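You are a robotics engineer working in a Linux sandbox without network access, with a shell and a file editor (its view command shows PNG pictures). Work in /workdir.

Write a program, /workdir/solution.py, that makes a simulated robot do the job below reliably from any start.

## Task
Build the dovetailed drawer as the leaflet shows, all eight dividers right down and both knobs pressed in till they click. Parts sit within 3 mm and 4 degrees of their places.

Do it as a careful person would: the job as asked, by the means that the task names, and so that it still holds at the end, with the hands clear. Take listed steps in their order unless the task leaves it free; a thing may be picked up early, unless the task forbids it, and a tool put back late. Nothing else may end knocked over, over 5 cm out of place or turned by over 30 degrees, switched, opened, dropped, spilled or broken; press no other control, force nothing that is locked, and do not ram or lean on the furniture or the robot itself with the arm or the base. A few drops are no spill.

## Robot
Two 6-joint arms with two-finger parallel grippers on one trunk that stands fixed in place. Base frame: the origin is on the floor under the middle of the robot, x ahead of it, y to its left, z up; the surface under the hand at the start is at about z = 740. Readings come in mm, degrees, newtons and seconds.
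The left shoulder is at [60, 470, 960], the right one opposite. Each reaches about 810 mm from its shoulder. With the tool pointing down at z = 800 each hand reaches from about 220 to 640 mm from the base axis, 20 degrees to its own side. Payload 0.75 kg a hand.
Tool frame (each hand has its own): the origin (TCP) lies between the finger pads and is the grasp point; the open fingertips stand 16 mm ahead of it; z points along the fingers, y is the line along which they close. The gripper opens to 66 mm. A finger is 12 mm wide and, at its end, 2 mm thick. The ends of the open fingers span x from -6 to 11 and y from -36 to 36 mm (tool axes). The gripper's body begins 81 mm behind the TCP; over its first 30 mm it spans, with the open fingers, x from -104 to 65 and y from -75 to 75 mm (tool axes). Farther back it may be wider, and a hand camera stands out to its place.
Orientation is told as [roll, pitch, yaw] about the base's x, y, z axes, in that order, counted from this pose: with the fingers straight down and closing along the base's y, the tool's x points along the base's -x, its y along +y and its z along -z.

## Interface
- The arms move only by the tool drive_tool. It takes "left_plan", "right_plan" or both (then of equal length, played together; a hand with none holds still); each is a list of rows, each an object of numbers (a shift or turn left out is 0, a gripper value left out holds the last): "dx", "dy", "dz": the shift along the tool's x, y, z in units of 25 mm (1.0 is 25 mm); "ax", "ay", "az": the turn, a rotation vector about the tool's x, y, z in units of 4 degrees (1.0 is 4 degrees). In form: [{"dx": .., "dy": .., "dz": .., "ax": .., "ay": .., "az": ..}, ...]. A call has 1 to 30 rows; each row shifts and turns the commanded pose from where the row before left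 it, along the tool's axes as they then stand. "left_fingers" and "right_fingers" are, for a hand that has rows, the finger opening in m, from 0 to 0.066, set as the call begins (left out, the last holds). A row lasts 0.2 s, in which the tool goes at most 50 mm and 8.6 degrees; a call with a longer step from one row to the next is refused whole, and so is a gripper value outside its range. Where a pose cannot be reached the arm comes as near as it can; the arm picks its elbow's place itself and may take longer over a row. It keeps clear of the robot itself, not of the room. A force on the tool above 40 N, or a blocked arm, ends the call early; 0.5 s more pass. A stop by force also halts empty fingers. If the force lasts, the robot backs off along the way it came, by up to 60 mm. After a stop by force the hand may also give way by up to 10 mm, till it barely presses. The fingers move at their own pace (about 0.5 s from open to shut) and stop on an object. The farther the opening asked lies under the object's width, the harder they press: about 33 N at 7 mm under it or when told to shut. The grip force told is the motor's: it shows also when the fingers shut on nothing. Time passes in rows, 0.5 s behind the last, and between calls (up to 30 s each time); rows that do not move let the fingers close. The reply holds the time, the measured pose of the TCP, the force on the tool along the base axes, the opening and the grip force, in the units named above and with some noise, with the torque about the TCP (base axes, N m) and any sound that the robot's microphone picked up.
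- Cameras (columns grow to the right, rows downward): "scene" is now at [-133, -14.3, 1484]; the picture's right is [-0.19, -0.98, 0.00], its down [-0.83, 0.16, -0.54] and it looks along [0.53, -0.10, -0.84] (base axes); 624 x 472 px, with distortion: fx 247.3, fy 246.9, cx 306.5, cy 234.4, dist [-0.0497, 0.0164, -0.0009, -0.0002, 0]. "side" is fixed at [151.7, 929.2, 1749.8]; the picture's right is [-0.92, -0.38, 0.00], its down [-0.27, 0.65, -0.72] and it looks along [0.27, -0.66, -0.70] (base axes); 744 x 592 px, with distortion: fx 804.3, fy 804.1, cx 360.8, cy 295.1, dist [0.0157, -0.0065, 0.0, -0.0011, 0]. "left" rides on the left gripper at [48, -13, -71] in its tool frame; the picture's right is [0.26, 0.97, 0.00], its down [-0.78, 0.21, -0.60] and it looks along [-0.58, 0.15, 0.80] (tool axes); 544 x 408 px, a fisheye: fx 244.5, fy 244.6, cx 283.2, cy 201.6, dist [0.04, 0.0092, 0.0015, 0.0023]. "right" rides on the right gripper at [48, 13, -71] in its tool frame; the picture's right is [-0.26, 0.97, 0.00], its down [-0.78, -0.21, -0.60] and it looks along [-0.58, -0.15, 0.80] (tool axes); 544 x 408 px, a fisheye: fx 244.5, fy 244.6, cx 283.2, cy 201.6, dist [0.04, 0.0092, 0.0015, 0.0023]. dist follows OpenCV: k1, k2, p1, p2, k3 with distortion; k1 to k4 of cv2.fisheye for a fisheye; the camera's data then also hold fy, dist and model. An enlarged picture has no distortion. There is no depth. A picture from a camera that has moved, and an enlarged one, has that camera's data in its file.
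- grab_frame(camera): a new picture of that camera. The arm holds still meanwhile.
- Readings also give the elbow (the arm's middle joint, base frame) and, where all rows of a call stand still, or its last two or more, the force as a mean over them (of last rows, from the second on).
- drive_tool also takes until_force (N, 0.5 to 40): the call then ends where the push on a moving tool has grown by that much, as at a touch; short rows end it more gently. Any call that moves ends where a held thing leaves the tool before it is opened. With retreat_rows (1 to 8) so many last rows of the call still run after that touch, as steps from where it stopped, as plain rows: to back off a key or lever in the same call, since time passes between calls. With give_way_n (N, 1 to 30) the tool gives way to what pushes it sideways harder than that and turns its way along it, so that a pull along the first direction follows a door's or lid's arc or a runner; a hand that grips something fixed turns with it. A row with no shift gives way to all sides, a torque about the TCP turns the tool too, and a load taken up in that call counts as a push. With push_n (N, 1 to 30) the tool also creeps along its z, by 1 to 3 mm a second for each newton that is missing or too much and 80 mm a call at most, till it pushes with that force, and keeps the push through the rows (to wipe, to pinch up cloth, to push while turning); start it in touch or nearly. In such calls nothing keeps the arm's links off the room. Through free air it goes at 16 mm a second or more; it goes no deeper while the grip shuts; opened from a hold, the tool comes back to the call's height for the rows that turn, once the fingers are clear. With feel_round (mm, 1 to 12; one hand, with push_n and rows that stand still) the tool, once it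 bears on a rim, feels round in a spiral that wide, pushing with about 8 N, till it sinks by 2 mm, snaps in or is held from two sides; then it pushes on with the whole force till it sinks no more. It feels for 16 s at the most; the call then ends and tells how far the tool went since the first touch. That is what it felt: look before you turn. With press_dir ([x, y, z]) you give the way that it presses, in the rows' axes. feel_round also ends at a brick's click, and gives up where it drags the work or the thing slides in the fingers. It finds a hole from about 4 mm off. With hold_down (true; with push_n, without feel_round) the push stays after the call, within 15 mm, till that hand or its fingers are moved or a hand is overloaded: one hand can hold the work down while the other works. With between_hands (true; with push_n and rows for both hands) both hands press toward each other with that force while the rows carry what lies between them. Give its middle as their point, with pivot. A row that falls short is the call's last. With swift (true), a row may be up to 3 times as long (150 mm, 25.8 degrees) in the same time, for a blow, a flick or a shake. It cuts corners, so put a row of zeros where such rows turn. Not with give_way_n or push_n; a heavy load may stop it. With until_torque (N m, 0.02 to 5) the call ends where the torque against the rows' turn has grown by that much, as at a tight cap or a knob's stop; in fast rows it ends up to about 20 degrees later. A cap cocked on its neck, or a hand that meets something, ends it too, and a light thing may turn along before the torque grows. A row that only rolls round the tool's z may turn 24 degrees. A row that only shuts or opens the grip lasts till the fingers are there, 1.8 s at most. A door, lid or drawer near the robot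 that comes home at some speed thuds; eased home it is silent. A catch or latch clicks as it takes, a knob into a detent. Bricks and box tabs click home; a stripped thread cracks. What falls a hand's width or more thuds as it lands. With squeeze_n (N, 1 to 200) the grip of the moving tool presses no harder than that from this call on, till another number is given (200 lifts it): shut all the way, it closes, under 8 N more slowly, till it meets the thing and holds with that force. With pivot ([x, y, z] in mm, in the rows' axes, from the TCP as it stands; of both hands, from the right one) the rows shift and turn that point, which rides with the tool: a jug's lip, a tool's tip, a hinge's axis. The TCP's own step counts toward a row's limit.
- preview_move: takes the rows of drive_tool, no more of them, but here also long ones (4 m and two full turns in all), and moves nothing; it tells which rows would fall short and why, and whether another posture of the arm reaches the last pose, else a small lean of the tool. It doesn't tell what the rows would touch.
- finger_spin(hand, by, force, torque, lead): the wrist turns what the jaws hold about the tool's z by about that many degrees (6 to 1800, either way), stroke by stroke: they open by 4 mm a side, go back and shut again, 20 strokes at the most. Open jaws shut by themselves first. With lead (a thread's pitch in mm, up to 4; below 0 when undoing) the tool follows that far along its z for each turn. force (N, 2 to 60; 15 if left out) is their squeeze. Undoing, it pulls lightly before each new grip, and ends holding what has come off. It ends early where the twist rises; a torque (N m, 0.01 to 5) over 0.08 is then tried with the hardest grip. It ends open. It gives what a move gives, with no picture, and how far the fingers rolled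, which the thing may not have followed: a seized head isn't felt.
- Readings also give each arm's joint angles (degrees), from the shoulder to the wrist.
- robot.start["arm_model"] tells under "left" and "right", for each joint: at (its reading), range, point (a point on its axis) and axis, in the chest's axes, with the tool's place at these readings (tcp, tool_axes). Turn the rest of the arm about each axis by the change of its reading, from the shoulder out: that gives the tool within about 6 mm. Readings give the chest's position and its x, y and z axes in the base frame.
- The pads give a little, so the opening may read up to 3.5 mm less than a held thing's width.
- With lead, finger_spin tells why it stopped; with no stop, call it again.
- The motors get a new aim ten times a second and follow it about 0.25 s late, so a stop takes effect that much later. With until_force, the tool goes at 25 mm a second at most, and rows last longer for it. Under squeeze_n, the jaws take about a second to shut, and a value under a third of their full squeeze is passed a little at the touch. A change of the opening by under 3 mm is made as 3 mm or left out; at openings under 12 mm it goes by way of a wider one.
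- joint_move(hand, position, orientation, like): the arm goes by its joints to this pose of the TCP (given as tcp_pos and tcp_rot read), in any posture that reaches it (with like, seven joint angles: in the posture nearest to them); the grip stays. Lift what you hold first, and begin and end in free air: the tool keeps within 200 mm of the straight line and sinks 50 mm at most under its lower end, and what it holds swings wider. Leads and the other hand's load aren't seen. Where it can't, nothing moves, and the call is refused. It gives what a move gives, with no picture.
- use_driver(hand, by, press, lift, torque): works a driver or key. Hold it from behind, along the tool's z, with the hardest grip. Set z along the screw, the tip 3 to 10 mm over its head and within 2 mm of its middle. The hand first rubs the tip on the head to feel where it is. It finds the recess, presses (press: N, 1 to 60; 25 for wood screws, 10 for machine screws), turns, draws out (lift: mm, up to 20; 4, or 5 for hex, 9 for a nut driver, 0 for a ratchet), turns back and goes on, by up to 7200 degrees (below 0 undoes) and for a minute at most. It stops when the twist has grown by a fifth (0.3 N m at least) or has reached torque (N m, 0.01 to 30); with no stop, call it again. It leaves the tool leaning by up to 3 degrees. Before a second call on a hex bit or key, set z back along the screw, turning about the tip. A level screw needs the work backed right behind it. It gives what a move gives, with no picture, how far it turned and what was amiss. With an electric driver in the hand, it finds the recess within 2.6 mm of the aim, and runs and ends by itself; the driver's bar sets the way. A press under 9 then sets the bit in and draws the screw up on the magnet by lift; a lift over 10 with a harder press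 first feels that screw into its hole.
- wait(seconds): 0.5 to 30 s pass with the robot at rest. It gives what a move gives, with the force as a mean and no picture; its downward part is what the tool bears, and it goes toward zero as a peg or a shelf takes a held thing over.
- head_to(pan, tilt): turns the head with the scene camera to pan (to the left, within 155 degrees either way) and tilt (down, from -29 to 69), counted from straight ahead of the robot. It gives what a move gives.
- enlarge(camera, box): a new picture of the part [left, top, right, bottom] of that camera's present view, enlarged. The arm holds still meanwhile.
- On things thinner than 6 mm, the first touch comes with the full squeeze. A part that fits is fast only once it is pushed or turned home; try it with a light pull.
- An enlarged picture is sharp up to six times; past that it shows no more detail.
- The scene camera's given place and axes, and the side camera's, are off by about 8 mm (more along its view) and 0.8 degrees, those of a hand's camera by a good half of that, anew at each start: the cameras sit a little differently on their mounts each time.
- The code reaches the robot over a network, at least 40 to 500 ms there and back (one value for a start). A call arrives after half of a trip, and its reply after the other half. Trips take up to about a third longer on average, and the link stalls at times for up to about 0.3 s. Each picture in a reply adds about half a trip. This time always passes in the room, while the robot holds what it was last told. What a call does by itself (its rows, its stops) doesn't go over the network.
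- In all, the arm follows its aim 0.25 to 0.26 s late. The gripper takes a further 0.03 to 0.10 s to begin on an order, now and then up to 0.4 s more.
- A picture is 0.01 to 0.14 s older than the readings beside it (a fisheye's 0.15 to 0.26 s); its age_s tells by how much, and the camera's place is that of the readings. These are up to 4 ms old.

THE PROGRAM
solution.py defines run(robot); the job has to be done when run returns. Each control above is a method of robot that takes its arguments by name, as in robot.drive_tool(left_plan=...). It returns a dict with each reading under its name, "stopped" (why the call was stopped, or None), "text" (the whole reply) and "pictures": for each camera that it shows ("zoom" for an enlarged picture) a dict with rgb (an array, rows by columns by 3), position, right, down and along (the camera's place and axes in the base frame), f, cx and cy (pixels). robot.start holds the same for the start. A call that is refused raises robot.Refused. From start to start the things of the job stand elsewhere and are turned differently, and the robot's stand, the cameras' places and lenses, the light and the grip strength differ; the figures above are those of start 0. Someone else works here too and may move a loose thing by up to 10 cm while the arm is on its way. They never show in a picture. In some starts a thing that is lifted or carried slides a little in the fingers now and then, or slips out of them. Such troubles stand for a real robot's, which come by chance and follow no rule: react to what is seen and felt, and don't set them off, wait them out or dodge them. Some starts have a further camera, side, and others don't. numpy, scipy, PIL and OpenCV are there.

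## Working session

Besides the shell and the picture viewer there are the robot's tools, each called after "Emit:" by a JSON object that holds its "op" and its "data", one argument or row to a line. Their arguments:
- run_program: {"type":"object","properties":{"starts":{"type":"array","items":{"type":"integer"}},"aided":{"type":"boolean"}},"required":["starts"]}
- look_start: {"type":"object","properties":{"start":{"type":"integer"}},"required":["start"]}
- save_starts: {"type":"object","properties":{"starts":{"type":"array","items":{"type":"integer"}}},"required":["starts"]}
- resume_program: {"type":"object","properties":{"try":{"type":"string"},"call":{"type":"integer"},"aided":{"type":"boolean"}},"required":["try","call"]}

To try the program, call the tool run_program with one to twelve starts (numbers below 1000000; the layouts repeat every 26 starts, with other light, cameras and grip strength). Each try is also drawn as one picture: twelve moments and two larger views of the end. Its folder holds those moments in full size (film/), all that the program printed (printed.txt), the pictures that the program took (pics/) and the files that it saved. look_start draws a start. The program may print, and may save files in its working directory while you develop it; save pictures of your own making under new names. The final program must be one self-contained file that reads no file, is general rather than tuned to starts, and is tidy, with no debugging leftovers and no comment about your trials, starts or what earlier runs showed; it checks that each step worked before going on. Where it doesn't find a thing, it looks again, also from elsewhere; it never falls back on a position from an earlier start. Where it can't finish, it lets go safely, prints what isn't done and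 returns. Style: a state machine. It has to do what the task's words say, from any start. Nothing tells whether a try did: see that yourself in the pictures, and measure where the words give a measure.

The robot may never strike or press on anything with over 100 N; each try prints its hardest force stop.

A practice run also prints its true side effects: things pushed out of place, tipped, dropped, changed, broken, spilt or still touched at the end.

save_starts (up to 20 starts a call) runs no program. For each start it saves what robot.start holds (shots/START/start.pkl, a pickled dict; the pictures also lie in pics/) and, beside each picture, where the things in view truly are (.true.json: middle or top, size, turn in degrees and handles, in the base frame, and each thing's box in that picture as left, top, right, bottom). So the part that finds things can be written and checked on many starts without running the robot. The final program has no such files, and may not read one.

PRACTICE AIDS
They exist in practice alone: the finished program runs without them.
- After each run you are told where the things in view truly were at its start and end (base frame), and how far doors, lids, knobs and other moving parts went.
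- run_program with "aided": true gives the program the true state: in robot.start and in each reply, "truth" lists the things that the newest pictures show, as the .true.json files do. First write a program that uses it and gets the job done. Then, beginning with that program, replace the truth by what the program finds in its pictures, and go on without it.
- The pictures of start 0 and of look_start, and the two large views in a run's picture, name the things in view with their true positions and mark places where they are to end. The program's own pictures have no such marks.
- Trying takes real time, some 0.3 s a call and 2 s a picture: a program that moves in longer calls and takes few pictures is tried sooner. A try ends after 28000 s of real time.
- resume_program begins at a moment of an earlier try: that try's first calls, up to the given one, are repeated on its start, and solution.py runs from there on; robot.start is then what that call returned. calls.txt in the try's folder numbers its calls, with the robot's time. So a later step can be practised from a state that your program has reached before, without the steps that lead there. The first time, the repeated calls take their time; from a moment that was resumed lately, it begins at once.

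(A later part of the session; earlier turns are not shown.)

View /workdir/pics/m.png

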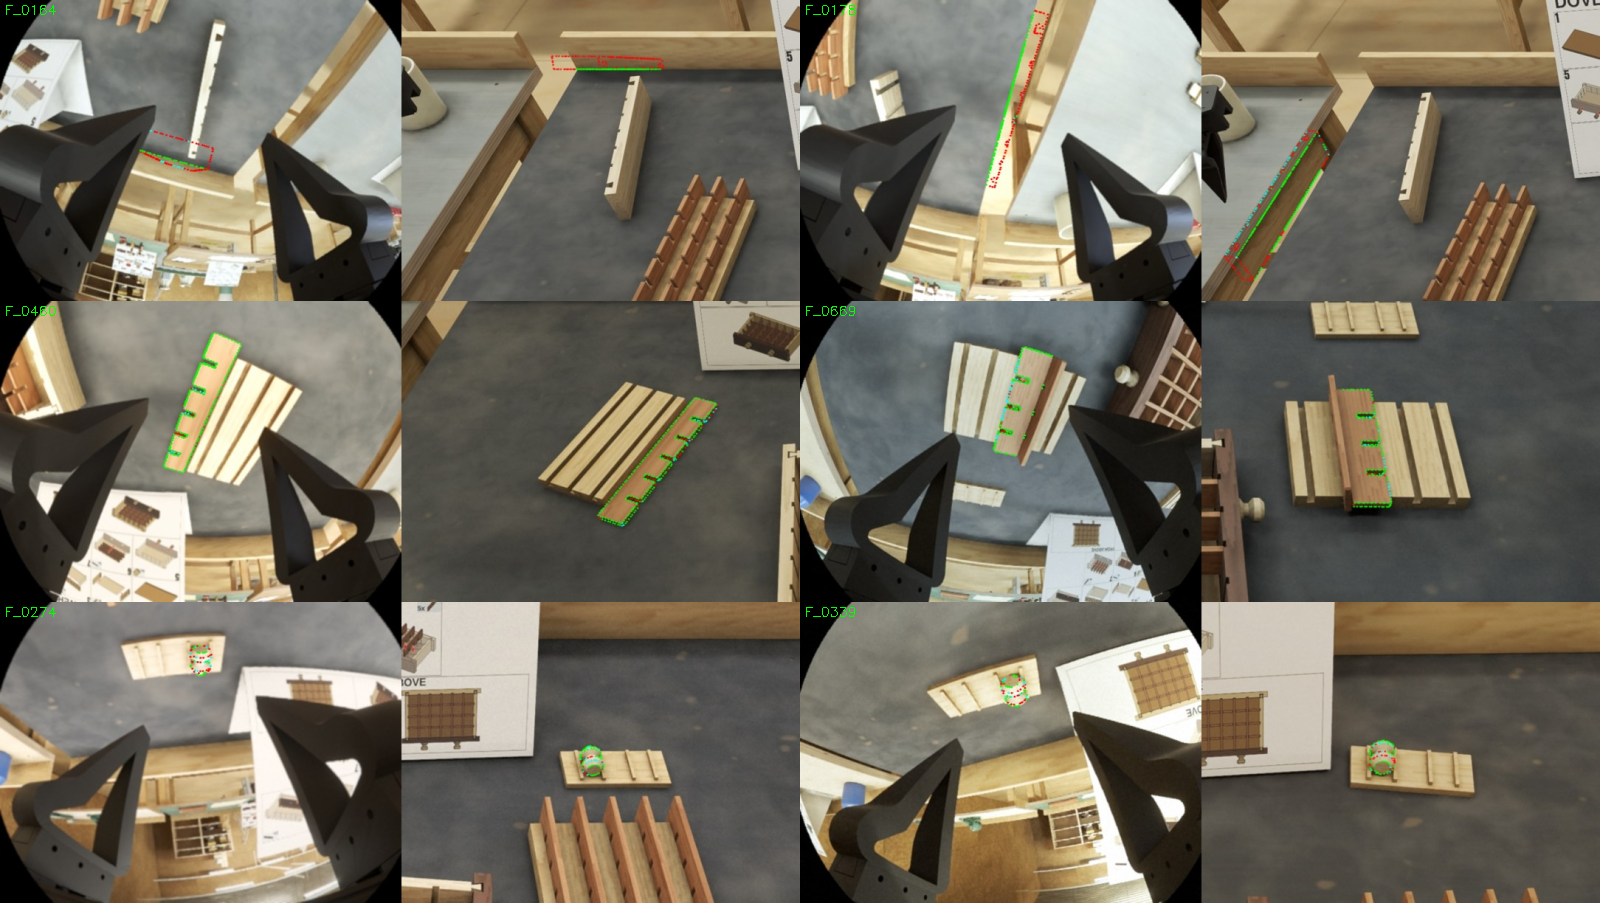

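```bash
cd /workdir; wc -l dev/*.py; cat /tmp/x.py
```

```text
    87 dev/a_head.py
   206 dev/b_shapes.py
   336 dev/c_vision.py
   335 dev/d_arm.py
   229 dev/e_find.py
   281 dev/f_bench.py
    89 dev/g_drag.py
   124 dev/h_grasp.py
   671 dev/i_build.py
     9 dev/mont.py
    76 dev/off.py
   131 dev/z_dev.py
    33 dev/z_exp.py
  2607 total
STOP=lambda b,s: b.rig.robot.n>2000 or sum(j.troubles for j in b.done+b.jobs)>22 or max(j.troubles for j in b.done+b.jobs)>5
INNER,OUTER=0,4
DROPS=lambda b: np.random.default_rng(int(abs(b.arm.pose[1,3])*1000)).random()<0.2
```

```bash
cd /workdir; cat dev/a_head.py dev/b_shapes.py dev/c_vision.py
```

```text
"""Builds the dovetailed drawer of the leaflet with two arms.

Every part is a known solid. Its place is found by fitting the solid's edges to the pictures of the
head camera and the hand cameras; a held part is brought over its seat by looking at both together.
Lengths are in mm and angles in radians, unless a name says otherwise. Poses are 4 x 4 matrices.
"""
import cv2
import numpy as np
from scipy.spatial import ConvexHull
from scipy.spatial.transform import Rotation

DEG = np.pi / 180
EX, EY, EZ = np.eye(3)
TABLE = 740.0


# ---------------------------------------------------------------- poses

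def turn(vector):
    """Rotation matrix of a rotation vector."""
    return cv2.Rodrigues(np.asarray(vector, float))[0]


def turn_of(matrix):
    """Rotation vector of a rotation matrix (or of a pose)."""
    return Rotation.from_matrix(matrix[:3, :3]).as_rotvec()


def pose(place=(0, 0, 0), axes=np.eye(3)):
    out = np.eye(4)
    out[:3, :3], out[:3, 3] = axes, place
    return out


def flat(x, y, z, yaw=0.0):
    return pose((x, y, z), turn(EZ * yaw))


def lifted(T, height):
    return pose(EZ * height) @ T


def about(point, vector):
    """The motion that turns by a rotation vector about a point."""
    axes = turn(vector)
    return pose(point - axes @ point, axes)


def inverse(T):
    return np.linalg.inv(T)


def carry(T, points):
    return np.asarray(points, float) @ T[:3, :3].T + T[:3, 3]


def yaw_of(T):
    return np.arctan2(T[1, 0], T[0, 0])


def wrap(angle, period=2 * np.pi):
    return (angle + period / 2) % period - period / 2


def unit(v):
    return v / (np.linalg.norm(v, axis=-1, keepdims=True) + 1e-12)


def between(A, B, share):
    """The pose that lies this share of the way from A to B."""
    return pose(A[:3, 3] + share * (B[:3, 3] - A[:3, 3]),
                turn(share * turn_of(B[:3, :3] @ A[:3, :3].T)) @ A[:3, :3])


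def apart(A, B):
    """Distance and angle between two poses."""
    return np.linalg.norm(A[:3, 3] - B[:3, 3]), np.linalg.norm(turn_of(A[:3, :3] @ B[:3, :3].T))


def nudged(T, step):
    """The pose moved by a shift and a turn in the base's axes."""
    return pose(T[:3, 3] + step[:3], turn(step[3:]) @ T[:3, :3])


def twist(A, B):
    """Shift and turn from one pose to another, in the base's axes."""
    return np.r_[B[:3, 3] - A[:3, 3], turn_of(B[:3, :3] @ A[:3, :3].T)]


# ---------------------------------------------------------------- solids

class Solid:
    """A union of convex pieces, with points spread along its outer edges."""

    STEP = 1.5

    def __init__(self, pieces, rings=(), edges=True, top=None):
        self.corners = [np.array(p, float) for p in pieces]
        hulls = [ConvexHull(c) for c in self.corners]
        planes = [h.equations[np.unique(h.equations.round(4), axis=0, return_index=True)[1]] for h in hulls]
        self.planes = np.vstack(planes)
        self.first = np.cumsum([0] + [len(p) for p in planes[:-1]])
        cloud = np.vstack(self.corners)
        self.low, self.high = cloud.min(0), cloud.max(0)
        self.middle, self.top = (self.low + self.high) / 2, top or self.high[2]
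        if edges:
            rows = [self.true_edges(np.concatenate([self.edge_points(h) for h in hulls]))]
            rows += [self.ring_points(*ring) for ring in rings]
            self.point, self.along, self.normal1, self.normal2, self.into1, self.into2 = \
                np.concatenate(rows).transpose(1, 0, 2)
            self.rank = (np.arange(len(self.point)) * 0.618034) % 1

    def edge_points(self, hull):
        rows = []
        for i, simplex in enumerate(hull.simplices):
            for k, j in enumerate(hull.neighbors[i]):
                n1, n2 = hull.equations[i, :3], hull.equations[j, :3]
                if j < i or n1 @ n2 > 0.9999:
                    continue
                a, b = hull.points[np.delete(simplex, k)]
                count = max(1, round(np.linalg.norm(b - a) / self.STEP))
                into1, into2 = -unit(n2 - n1 * (n1 @ n2)), -unit(n1 - n2 * (n1 @ n2))
                rows += [(a + (b - a) * (s + 0.5) / count, unit(b - a), n1, n2, into1, into2) for s in range(count)]
        return np.array(rows)

    def true_edges(self, rows):
        """Drops the points where another piece covers an edge or carries one of its faces on."""
        point, _, n1, n2, into1, into2 = rows.transpose(1, 0, 2)
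        probes = [point - 0.3 * into1 - 0.02 * n1, point - 0.3 * into2 - 0.02 * n2, point + 0.2 * unit(n1 + n2)]
        return rows[np.all([self.depth(p) > 0 for p in probes], axis=0)]

    @staticmethod
    def ring_points(centre, normal, radius):
        """The rim of a round hole in a face."""
        angle = np.arange(24)[:, None] * np.pi / 12
        out = np.cos(angle) * EZ + np.sin(angle) * np.cross(normal, EZ)
        face = np.tile(normal, (24, 1))
        return np.stack([centre + radius * out, np.cross(face, out), face, face, out, -out], axis=1)

    def depth(self, points):
        """About the distance of points from the solid; below 0 inside."""
        height = points @ self.planes[:, :3].T + self.planes[:, 3]
        return np.maximum.reduceat(height, self.first, axis=1).min(1)

    def first_hit(self, eye, points, grow=0.0):
        """Where the rays from the eye through the points enter the solid (1 is at the point)."""
        out = np.full(len(points), np.inf)
        rays = points - eye
        with np.errstate(divide="ignore", invalid="ignore"):
            a, b = (self.low - grow - 0.1 - eye) / rays, (self.high + grow + 0.1 - eye) / rays
            near = np.maximum(np.minimum(a, b).max(1), 0) < np.maximum(a, b).min(1)
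            if near.any():
                slope = rays[near] @ self.planes[:, :3].T + 1e-12
                cut = (grow - self.planes[:, 3] - self.planes[:, :3] @ eye) / slope
                enter = np.maximum.reduceat(np.where(slope < 0, cut, -np.inf), self.first, axis=1)
                leave = np.minimum.reduceat(np.where(slope > 0, cut, np.inf), self.first, axis=1)
                out[near] = np.where((enter < leave) & (enter > 0), enter, np.inf).min(1)
        return out


def box(xs, ys, zs):
    return [(x, y, z) for x in xs for y in ys for z in zs]


def spans(start, end, centres, width):
    """What is left of start..end between cuts of this width."""
    marks = [start] + [c + s * width / 2 for c in centres for s in (-1, 1)] + [end]
    return list(zip(marks[::2], marks[1::2]))


def mirrored(pieces):
    return pieces + [[(-x, y, z) for x, y, z in piece] for piece in pieces]


# A board's frame lies in the middle of its underside, with x along it and y toward its grooves.
WALL, FLOOR, DIVIDER = 56.0, 11.0, 38.0
RIM = WALL - FLOOR
SIDE_AT, SHOULDER = 121.0, 75.0
LONG_AT, SHORT_AT = np.arange(-1, 2) * 39.0, np.arange(-2, 3) * 118 / 3
HOLE_AT, HOLE_HEIGHT, PEG = 59.0, 29.0, 11.0
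SLOT_PITCH, SLOT_FLOOR = 35.0, 8.0
CRADLES = ((7.8, -30, 20), (7.8, 30, 20))
TIP = 16.0
THICKNESS = dict(side=12.0, back=16.0, face=18.0, long=6.0, short=6.0, knob=24.0)


def bottom_solid():
    across = (-SHOULDER, SHOULDER)
    tongues = box((-118.8, 118.8), across, (6, FLOOR)) + box((-120, 120), across, (7, FLOOR - 1))
    return Solid([box((-115, 115), across, (0, 6)), tongues])


def side_solid():
    def wall(start, end, ys, foot):
        return box((start, end), ys, (foot, WALL - 5)) + box(np.clip((start, end), -73.3, 73.3), ys, [WALL])

    pieces = [box((-SHOULDER, SHOULDER), (-6, 6), (0, 5.6)), wall(-SHOULDER, SHOULDER, (-6, 0.6), 0),
              wall(-SHOULDER, SHOULDER, (-6, 3), 11.4)]
    pieces += [wall(start, end, (-6, 6), 11.4) for start, end in spans(-SHOULDER, SHOULDER, LONG_AT, 7)]
    tail = box([73.3], (-2.95, 2.95), (0, WALL - 5)) + box([84], (-5.6, 5.6), (0, WALL - 5))
    tail += box([73.3], (-1.75, 1.75), [WALL]) + box([82.4], (-3.95, 3.95), [WALL])
    return Solid(pieces + mirrored([tail]))


def board_solid(thickness, rings=()):
    """The back or the face."""
    t, z = thickness / 2, (0, WALL)
    floor = t - 9.4
    pieces = [box((-140, 140), (-t, floor), z), box((-100, 100), (-t, t - 3), z)]
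    pieces += [box(x, (-t, t), z) for x in spans(-100, 100, SHORT_AT, 7)]
    cheeks = [box([SIDE_AT + s * 3.8], [t], z) + box([SIDE_AT + s * 6.2], [floor], z) + box([end], (floor, t), z)
              for s, end in ((-1, 100), (1, 140))]
    return Solid(pieces + mirrored(cheeks), rings)


def divider_solid(half, notches, notched_on_top):
    t, c = (-3, 3), 1.45
    pieces = [box((-half, half), t, (c, 18.5)) + box((c - half, half - c), t, [0])]
    pieces += [box((a, b), t, (18.5, DIVIDER - c)) + box((a + c, b - c), t, [DIVIDER])
               for a, b in spans(-half, half, notches, 6.9)]
    return Solid(pieces if notched_on_top else [[(x, y, DIVIDER - z) for x, y, z in p] for p in pieces])


def slots(count):
    return (np.arange(count) - (count - 1) / 2) * SLOT_PITCH


def holder_solid(half, count):
    edge = slots(count)[-1] + 16
    ribs = [box((-half, half), y, (0, 18)) for y in spans(-edge, edge, slots(count), 7)]
    return Solid([box((-half, half), (-edge, edge), (0, SLOT_FLOOR))] + ribs)


def knob_solid():
    """Along x, the peg ahead; the origin is where the peg leaves the flange."""
    profile = [[(PEG, 3.4), (PEG - 1.6, 5), (0, 5)], [(0, 12), (-3, 12), (-7, 7)], [(-7, 7), (-11, 7)],
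               [(-11, 7), (-16, 12), (-22, 12), (-26, 8)]]
    angles = np.arange(24) * np.pi / 12
    return Solid([[(x, r * np.cos(a), r * np.sin(a)) for x, r in part for a in angles] for part in profile])


def tray_solid():
    rails = [box((-24, 24), (y - 2, y + 2), (8, 13)) for y in (-43, -17, 17, 43)]
    return Solid([box((-28, 28), (-60, 60), (0, 8))] + rails, top=8)


def finger_corners(side):
    """In the tool's axes, with the pad at y = 0: the blade, and the knuckle behind it."""
    blade = box((-2.4, 7.5), (0, 1.7 * side), [TIP]) + box((-24.3, 19.6), (6 * side, 28.5 * side), [-45])
    return blade, box((-25, 28), (6 * side, 35 * side), (-81, -40))


def finger_solid(side):
    """The blade alone, with the edges of its front part."""
    solid = Solid(finger_corners(side)[:1])
    solid.rank[solid.point[:, 2] < -35] = np.inf
    return solid


def shade(*pieces):
    """A solid that only hides things or stands in the way."""
    return Solid(pieces, edges=False)


BLADES = {side: finger_solid(side) for side in (-1, 1)}
FINGERS = {side: shade(*finger_corners(side)) for side in (-1, 1)}
PALM = shade(box((-35, 35), (-75, 75), (-111, -81)), box((-104, -35), (-30, 30), (-135, -81)),
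             box((-40, 65), (-40, 40), (-215, -83)))
LINK = shade(box((-35, 35), (-40, 40), (-30, 330)))
DECK = shade(box((-300, 178), (-700, 700), (700, 832)))
SOLIDS = dict(
    bottom=bottom_solid(), side=side_solid(), back=board_solid(THICKNESS["back"]),
    face=board_solid(THICKNESS["face"], [(np.array([x, -9, HOLE_HEIGHT]), -EY, 5.0) for x in (-HOLE_AT, HOLE_AT)]),
    long=divider_solid(117.6, SHORT_AT, True), short=divider_solid(77.7, LONG_AT, False), knob=knob_solid(),
    long_holder=holder_solid(100, 3), short_holder=holder_solid(65, 5), tray=tray_solid())


class Body:
    """A solid at a place."""

    def __init__(self, kind, T, solid=None):
        self.kind, self.T, self.solid = kind, T, solid or SOLIDS[kind]

    def corners(self, margin=0.0):
        return carry(self.T, box(*np.c_[self.solid.low - margin, self.solid.high + margin]))

    def centre(self):
        return carry(self.T, self.solid.middle)


def span(part, hold):
    """How far apart the pads are on a part, with the tool at this pose in the part's frame."""
    return part.solid.high[2] if abs(hold[2, 1]) > 0.7 and part.kind != "knob" else THICKNESS[part.kind]


# ---------------------------------------------------------------- pictures

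class Frame:
    """A pose that a fit may move, such as a camera's; pictures taken from one place share it."""

    def __init__(self, T):
        self.T = T


def camera_pose(picture):
    axes = np.array([picture["right"], picture["down"], picture["along"]]).T
    return pose(picture["position"], Rotation.from_matrix(axes).as_matrix())


class View:
    """One picture with its lens. Screens are bodies that may hide things, but are not looked for."""

    def __init__(self, picture, camera, screens=()):
        self.camera, self.screens = camera, list(screens)
        self.rgb = cv2.GaussianBlur(picture["rgb"].astype(np.float32), (0, 0), 0.6)
        self.height, self.width = self.rgb.shape[:2]
        self.focal = np.array([picture["f"], picture.get("fy", picture["f"])])
        self.centre = np.array([picture["cx"], picture["cy"]]) + PIXEL_SHIFT
        self.model, self.dist = picture.get("model"), picture.get("dist")
        self.chamfer, self.unexplained = None, 1

    def pixels(self, points):
        """Columns and rows of base-frame points; far outside the picture for what the lens can't see."""
        x, y, z = carry(inverse(self.camera.T), points).T
        k = self.dist
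        if self.model == "fisheye":
            radius = np.hypot(x, y) + 1e-9
            angle = np.arctan2(radius, z)
            seen = angle < 66 * DEG
            scale = angle * np.polyval([k[3], k[2], k[1], k[0], 1], angle ** 2) / radius
            x, y = x * scale, y * scale
        else:
            seen = np.hypot(x, y) < 2.5 * z
            x, y = x / np.where(seen, z, 1e3), y / np.where(seen, z, 1e3)
            if self.model == "radial":
                r2 = x * x + y * y
                gain = np.polyval([k[4], k[1], k[0], 1], r2)
                x, y = (x * gain + 2 * k[2] * x * y + k[3] * (r2 + 2 * x * x),
                        y * gain + k[2] * (r2 + 2 * y * y) + 2 * k[3] * x * y)
        return np.where(seen[:, None], np.c_[x, y] * self.focal + self.centre, -1e4)

    def slopes(self, points):
        """How the pixels move with the points: n x 2 x 3."""
        here = self.pixels(points)
        return np.stack([self.pixels(points + 0.01 * e) - here for e in np.eye(3)], axis=2).clip(-1, 1) * 100

    def inside(self, uv, margin=0):
        return ((uv >= margin) & (uv < np.array([self.width, self.height]) - 1 - margin)).all(-1)

    def colours(self, uv):
        """The picture at pixels given as rows x columns x 2."""
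        uv = uv.astype(np.float32)
        return cv2.remap(self.rgb, uv[..., 0], uv[..., 1], cv2.INTER_LINEAR, borderMode=cv2.BORDER_REPLICATE)

    def overlook(self, bodies):
        """From now on, searches pass over the edges of these bodies."""
        self.chamfer, self.unexplained = None, np.ones(self.rgb.shape[:2], np.uint8)
        for body in bodies:
            for u, v in Edges(self, body, bodies, 1).origin.round().astype(int).tolist():
                cv2.circle(self.unexplained, (u, v), 2, 0, -1)

    def edge_distances(self):
        """Pixels to the nearest edge, by its sort (outline, lit crease) and by the way that it faces."""
        if self.chamfer is None:
            smooth = cv2.GaussianBlur(self.rgb, (0, 0), 0.7)
            maps = []
            for feature, least in ((woodness(smooth), 0.03), (np.log(smooth.sum(2) + 60), 0.025)):
                gx, gy = (cv2.Sobel(feature, cv2.CV_32F, i, 1 - i) * 125 for i in (1, 0))
                found = cv2.Canny(gx.astype(np.int16), gy.astype(np.int16), least * 700, least * 1000, L2gradient=True)
                found = found * self.unexplained > 0
                facing = np.arctan2(-gy[found], -gx[found])
                for k in range(FACINGS):
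                    blank = np.ones(found.shape, np.uint8)
                    blank[found] = np.abs(wrap(facing - k * 2 * np.pi / FACINGS)) > 22 * DEG
                    distance = cv2.distanceTransform(blank, cv2.DIST_L2, 3)
                    distance[[0, -1]] = distance[:, [0, -1]] = 255
                    maps.append(np.minimum(distance, 255).astype(np.uint8))
            self.chamfer = np.array(maps)
        return self.chamfer

    def hits(self, bodies, points, grow=0.0):
        eye = self.camera.T[:3, 3]
        out = np.full(len(points), np.inf)
        for body in bodies:
            back = inverse(body.T)
            out = np.minimum(out, body.solid.first_hit(carry(back, eye), carry(back, points), grow))
        return out


PIXEL_SHIFT = -0.5
FACINGS = 16


def woodness(rgb):
    """Higher on every wood, pale or dark, than on the grey table and the robot."""
    rgb = rgb + 15
    return np.log(rgb[..., 0] / rgb[..., 2]) + 0.3 * np.log(rgb.sum(-1))


class Edges:
    """The points of a body's edges that a view should show, and the edges that it shows near them."""

    OUTLINE, LIT, OTHER = range(3)

    def __init__(self, view, body, others, spacing):
        self.view, self.body = view, body
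        solid, axes, eye = body.solid, body.T[:3, :3], view.camera.T[:3, 3]
        sight = unit(carry(inverse(body.T), eye) - solid.point)
        facing1, facing2 = (sight * solid.normal1).sum(1), (sight * solid.normal2).sum(1)
        bend = (solid.normal1 * solid.normal2).sum(1)
        outline = np.minimum(facing1, facing2) < 0
        crease = ((bend < 0.85) | (bend > 0.9999)) & (body.kind != "finger")
        keep = (np.maximum(facing1, facing2) > 0) & (outline | crease)
        points = carry(body.T, solid.point)
        uv = view.pixels(points)
        step = view.pixels(points + solid.along @ axes.T * 0.01) - uv
        length = np.linalg.norm(step, axis=1) * 100 * solid.STEP
        index = np.flatnonzero(keep & view.inside(uv, 4) & (solid.rank * spacing < length) & (length < 100))
        bodies = [body] + [b for b in others if b is not body]
        reach = np.linalg.norm(points[index] - eye, axis=1)
        index = index[(view.hits(bodies, points[index], -0.1) > 1 - 0.5 / reach)
                      & (view.hits(view.screens, points[index]) > 1)]

        # The normal points away from the face that is seen (of an outline) or lit (of a crease).
        up1, up2 = solid.normal1[index] @ axes[2], solid.normal2[index] @ axes[2]
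        outline = outline[index]
        first = np.where(outline, facing1[index] > facing2[index], up1 >= up2)
        into = np.where(first[:, None], solid.into1[index], solid.into2[index]) @ axes.T
        points, slopes = points[index], view.slopes(points[index])
        normal = unit(step[index][:, ::-1] * (1, -1))
        normal *= -np.sign(np.einsum("ni,nij,nj->n", normal, slopes, into) + 1e-9)[:, None]
        across = np.einsum("ni,nij->nj", normal, slopes)
        beyond = points + across * 3 / ((across ** 2).sum(1, keepdims=True) + 1e-9)
        clear = np.isinf(view.hits(bodies, beyond))
        lit = ~outline & ((np.abs(up1 - up2) > 0.5) | (bend[index] > 0.9999))
        self.sort = np.where(outline & clear, self.OUTLINE, np.where(lit, self.LIT, self.OTHER))
        self.local, self.normal, self.origin = solid.point[index], normal, uv[index]
        self.scale, self.facing = np.linalg.norm(across, axis=1), unit(across)

    def __len__(self):
        return len(self.local)

    def points(self):
        return carry(self.body.T, self.local)

    def search(self, radius):
        """Finds the four clearest edges across each point, within so many pixels."""
        steps = np.arange(-radius - 2, radius + 3)
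        line = self.origin[:, None] + steps[:, None] * self.normal[:, None]
        tangent = self.normal[:, None, ::-1] * (1, -1)
        rgb = sum(self.view.colours(line + k * tangent) for k in (-1.5, 0, 1.5)) / 3
        change = rgb[:, :-2] - rgb[:, 2:]
        size = np.linalg.norm(change, axis=2)
        level = np.linalg.norm(rgb[:, 1:-1], axis=2) + 60
        light = rgb.sum(2)
        wood = -light if self.body.kind == "finger" else woodness(rgb)
        agree = np.select([self.sort[:, None] == self.OUTLINE, self.sort[:, None] == self.LIT],
                          [wood[:, :-4] > wood[:, 4:], light[:, :-4] > light[:, 4:]], True)
        before, here, after = size[:, :-2], size[:, 1:-1], size[:, 2:]
        contrast = here / level[:, 1:-1]
        strength = contrast ** 2 / (contrast ** 2 + 0.08 ** 2) * np.where(agree, 1, 0.1)
        strength *= (here >= before) & (here > after) & self.view.inside(line[:, 2:-2], 1)
        offset = steps[2:-2] + 0.5 * (before - after) / (before - 2 * here + after - 1e-6)
        best = np.argsort(-strength, axis=1)[:, :4]
        self.strength = np.take_along_axis(strength, best, 1)
        self.offset = np.where(self.strength > 0, np.take_along_axis(offset, best, 1), 1e3)

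    def misses(self):
        """Pixels from each point to each of the edges found across it."""
        return self.offset - ((self.view.pixels(self.points()) - self.origin) * self.normal).sum(1)[:, None]

    def support(self, tolerance=1.0):
        """From 0 to 1 for each point: how well the picture bears it out."""
        width = np.maximum(tolerance, 0.25 * self.scale)[:, None]
        return (self.strength * np.exp(-0.5 * (self.misses() / width) ** 2)).max(1)


def leeway(shift=0.0, turn_deg=0.0):
    """Freedoms along and about three axes, each column as long as its likely size."""
    sizes = np.r_[np.ones(3) * shift, np.ones(3) * turn_deg * DEG]
    return np.diag(sizes)[:, sizes > 0]


class Fit:
    """Moves bodies and cameras, within given freedoms, till the bodies' edges lie on the pictures' edges."""

    def __init__(self, views, bodies, others=()):
        self.views, self.bodies = list(views), list(bodies)
        self.everything = self.bodies + [b for b in others if b not in self.bodies]
        self.groups, self.home, self.edges, self.frames = [], {}, [], []
        self.value, self.covariance = np.zeros(0), np.zeros((0, 0))

    def free(self, members, frame, freedoms):
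        """Lets the members move together in the frame's axes; gives the place of the new unknowns."""
        columns = slice(len(self.value), len(self.value) + freedoms.shape[1])
        self.groups.append((list(members), frame.copy(), freedoms, columns))
        self.value = np.r_[self.value, np.zeros(freedoms.shape[1])]
        for member in members:
            self.home.setdefault(member, member.T)
        return columns

    def slide(self, members, shift, yaw_deg):
        """Lets the members move together on the table."""
        T = self.home.get(members[0], members[0].T)
        frame = flat(*T[:3, 3], yaw_of(T))
        return self.free(members, frame, leeway(np.r_[np.ones(2) * shift, 0], np.array([0, 0, yaw_deg])))

    def apply(self, value):
        """Groups that were named first carry those named later."""
        self.value, self.frames = value, []
        moved = {member: np.eye(4) for member in self.home}
        for members, frame, freedoms, columns in self.groups:
            twist = freedoms @ value[columns]
            motion = frame @ pose(twist[:3], turn(twist[3:])) @ inverse(frame)
            self.frames.append(moved[members[0]] @ frame @ pose(twist[:3]))
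            for member in members:
                moved[member] = moved[member] @ motion
        for member, motion in moved.items():
            member.T = motion @ self.home[member]

    def undo(self):
        self.apply(np.zeros(len(self.value)))

    def motion(self, points, body, camera=None):
        """How points of the body move against the camera with each freedom: n x 3 x freedoms."""
        out = np.zeros((len(points), 3, len(self.value)))
        for (members, _, freedoms, columns), frame in zip(self.groups, self.frames):
            sign = (body in members) - (camera in members)
            if sign:
                shifts, spins = frame[:3, :3] @ freedoms[:3], frame[:3, :3] @ freedoms[3:]
                swing = np.cross(spins.T, (points - frame[:3, 3])[:, None]).transpose(0, 2, 1)
                out[:, :, columns] = sign * (shifts + swing)
        return out

    def gather(self, spacing):
        self.apply(self.value)
        found = [Edges(view, body, self.everything, spacing) for view in self.views for body in self.bodies]
        self.edges = [e for e in found if len(e)]
        return bool(self.edges)

    def pixel_motion(self, edges):
        points = edges.points()
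        return edges.view.slopes(points) @ self.motion(points, edges.body, edges.view.camera)

    def seek(self, count=3000, tolerances=(10, 6, 4, 2.5), first=None):
        """A coarse search over the whole of the freedoms (or of the first ones), by a swarm of guesses."""
        if not self.gather(9):
            return self
        tables, stiffness = [], 0
        stride = 1 + sum(len(e) for e in self.edges) // 700
        for edges in self.edges:
            use = np.flatnonzero(edges.sort != Edges.OTHER)[::stride]
            layer = np.round(np.arctan2(edges.normal[use, 1], edges.normal[use, 0]) / (2 * np.pi) * FACINGS)
            J = self.pixel_motion(edges)[use, :, :first].astype(np.float32)
            if edges.body.kind == "finger":
                layer = (layer + FACINGS / 2) % FACINGS + FACINGS
            else:
                layer = layer % FACINGS + FACINGS * edges.sort[use]
            tables.append((edges.view, layer.astype(int), edges.origin[use], J))
            across = np.einsum("ni,nij->nj", edges.normal[use], J)
            stiffness = stiffness + across.T @ across
        total = max(1, sum(len(table[1]) for table in tables))
        dice, start = np.random.default_rng(0), self.value[:first]
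        swarm = dice.normal(size=(count, len(start))) * dice.uniform(0.3, 1.5, (count, 1))
        swarm[0] = start
        for tolerance in tolerances:
            score = -0.003 * (swarm ** 2).sum(1) * total
            step = (swarm - start).astype(np.float32).T
            for view, layer, origin, J in tables:
                u = (origin[:, :1] + 0.5 + J[:, 0] @ step).clip(0, view.width - 1).astype(int)
                v = (origin[:, 1:] + 0.5 + J[:, 1] @ step).clip(0, view.height - 1).astype(int)
                worth = np.maximum(0, 1 - np.arange(256, dtype=np.float32) / tolerance)
                score += worth[view.edge_distances()[layer[:, None], v, u]].sum(0)
            best = swarm[np.argsort(-score)[:40]]
            spread = np.linalg.inv(2 * np.eye(len(start)) + stiffness / total / (0.4 * tolerance) ** 2)
            noise = dice.normal(size=(count // 3, len(start))) @ np.linalg.cholesky(spread).T
            swarm = np.vstack([best, best[np.arange(len(noise)) % len(best)] + noise * dice.uniform(0.2, 1, (len(noise), 1))])
        self.apply(np.r_[swarm[0], self.value[len(start):]])
        return self

    def refine(self, widths=(6, 3, 1.5, 0.8)):
        """Pulls each point to the edges near it, with a reach (in pixels) that narrows step by step."""
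        self.covariance = np.eye(len(self.value))
        for stage, width in enumerate(widths):
            if stage in (0, len(widths) - 2):
                if not self.gather(5):
                    return self
                for edges in self.edges:
                    edges.search(int(2.5 * width + 3))
            rows = [np.einsum("ni,nij->nj", e.normal, self.pixel_motion(e)) for e in self.edges]
            for _ in range(5):
                normal, pull = np.eye(len(self.value)), -self.value
                for edges, J in zip(self.edges, rows):
                    reach = np.maximum(width, 0.2 * edges.scale)
                    miss = edges.misses()
                    odds = edges.strength * np.exp(-0.5 * (miss / reach[:, None]) ** 2)
                    odds /= odds.sum(1, keepdims=True) + 0.15
                    trust = np.where(edges.sort == Edges.OTHER, 0.15, 0.3) / reach ** 2
                    normal += (J.T * (trust * odds.sum(1))) @ J
                    pull += J.T @ (trust * (odds * miss).sum(1))
                self.apply(self.value + np.linalg.solve(normal, pull))
            self.covariance = np.linalg.inv(normal)
        return self

    def solve(self, first=None, bias=0.0):
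        """Refines both from the start and from a search, and keeps the better; the bias favours the first."""
        results = []
        for search in (False, True):
            self.undo()
            fit = self.seek(first=first).refine() if search else self.refine((3, 2, 1.2, 0.8))
            results.append((fit.support()[0] - 0.001 * self.value @ self.value - bias * search,
                            self.value, self.edges, self.covariance))
        _, value, self.edges, self.covariance = max(results, key=lambda result: result[0])
        self.apply(value)
        return self

    def support(self, bodies=None, view=None):
        """The share of the expected edge points that the pictures bear out, and their number."""
        parts = [e.support() for e in self.edges if (bodies is None or e.body in bodies) and view in (None, e.view)]
        scores = np.concatenate(parts) if parts else np.zeros(0)
        return scores.sum() / max(len(scores), 1), len(scores)

    def placed(self, bodies):
        """The support of the edges that fix the bodies' place along the first of them, or across it: the lesser."""
        parts = [e for e in self.edges if e.body in bodies]
        if not parts:
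            return 0.6
        weights = (np.vstack([e.facing for e in parts]) @ bodies[0].T[:3, :2]) ** 2
        return ((np.concatenate([e.support() for e in parts]) @ weights + 3) / (weights.sum(0) + 5)).min()
```

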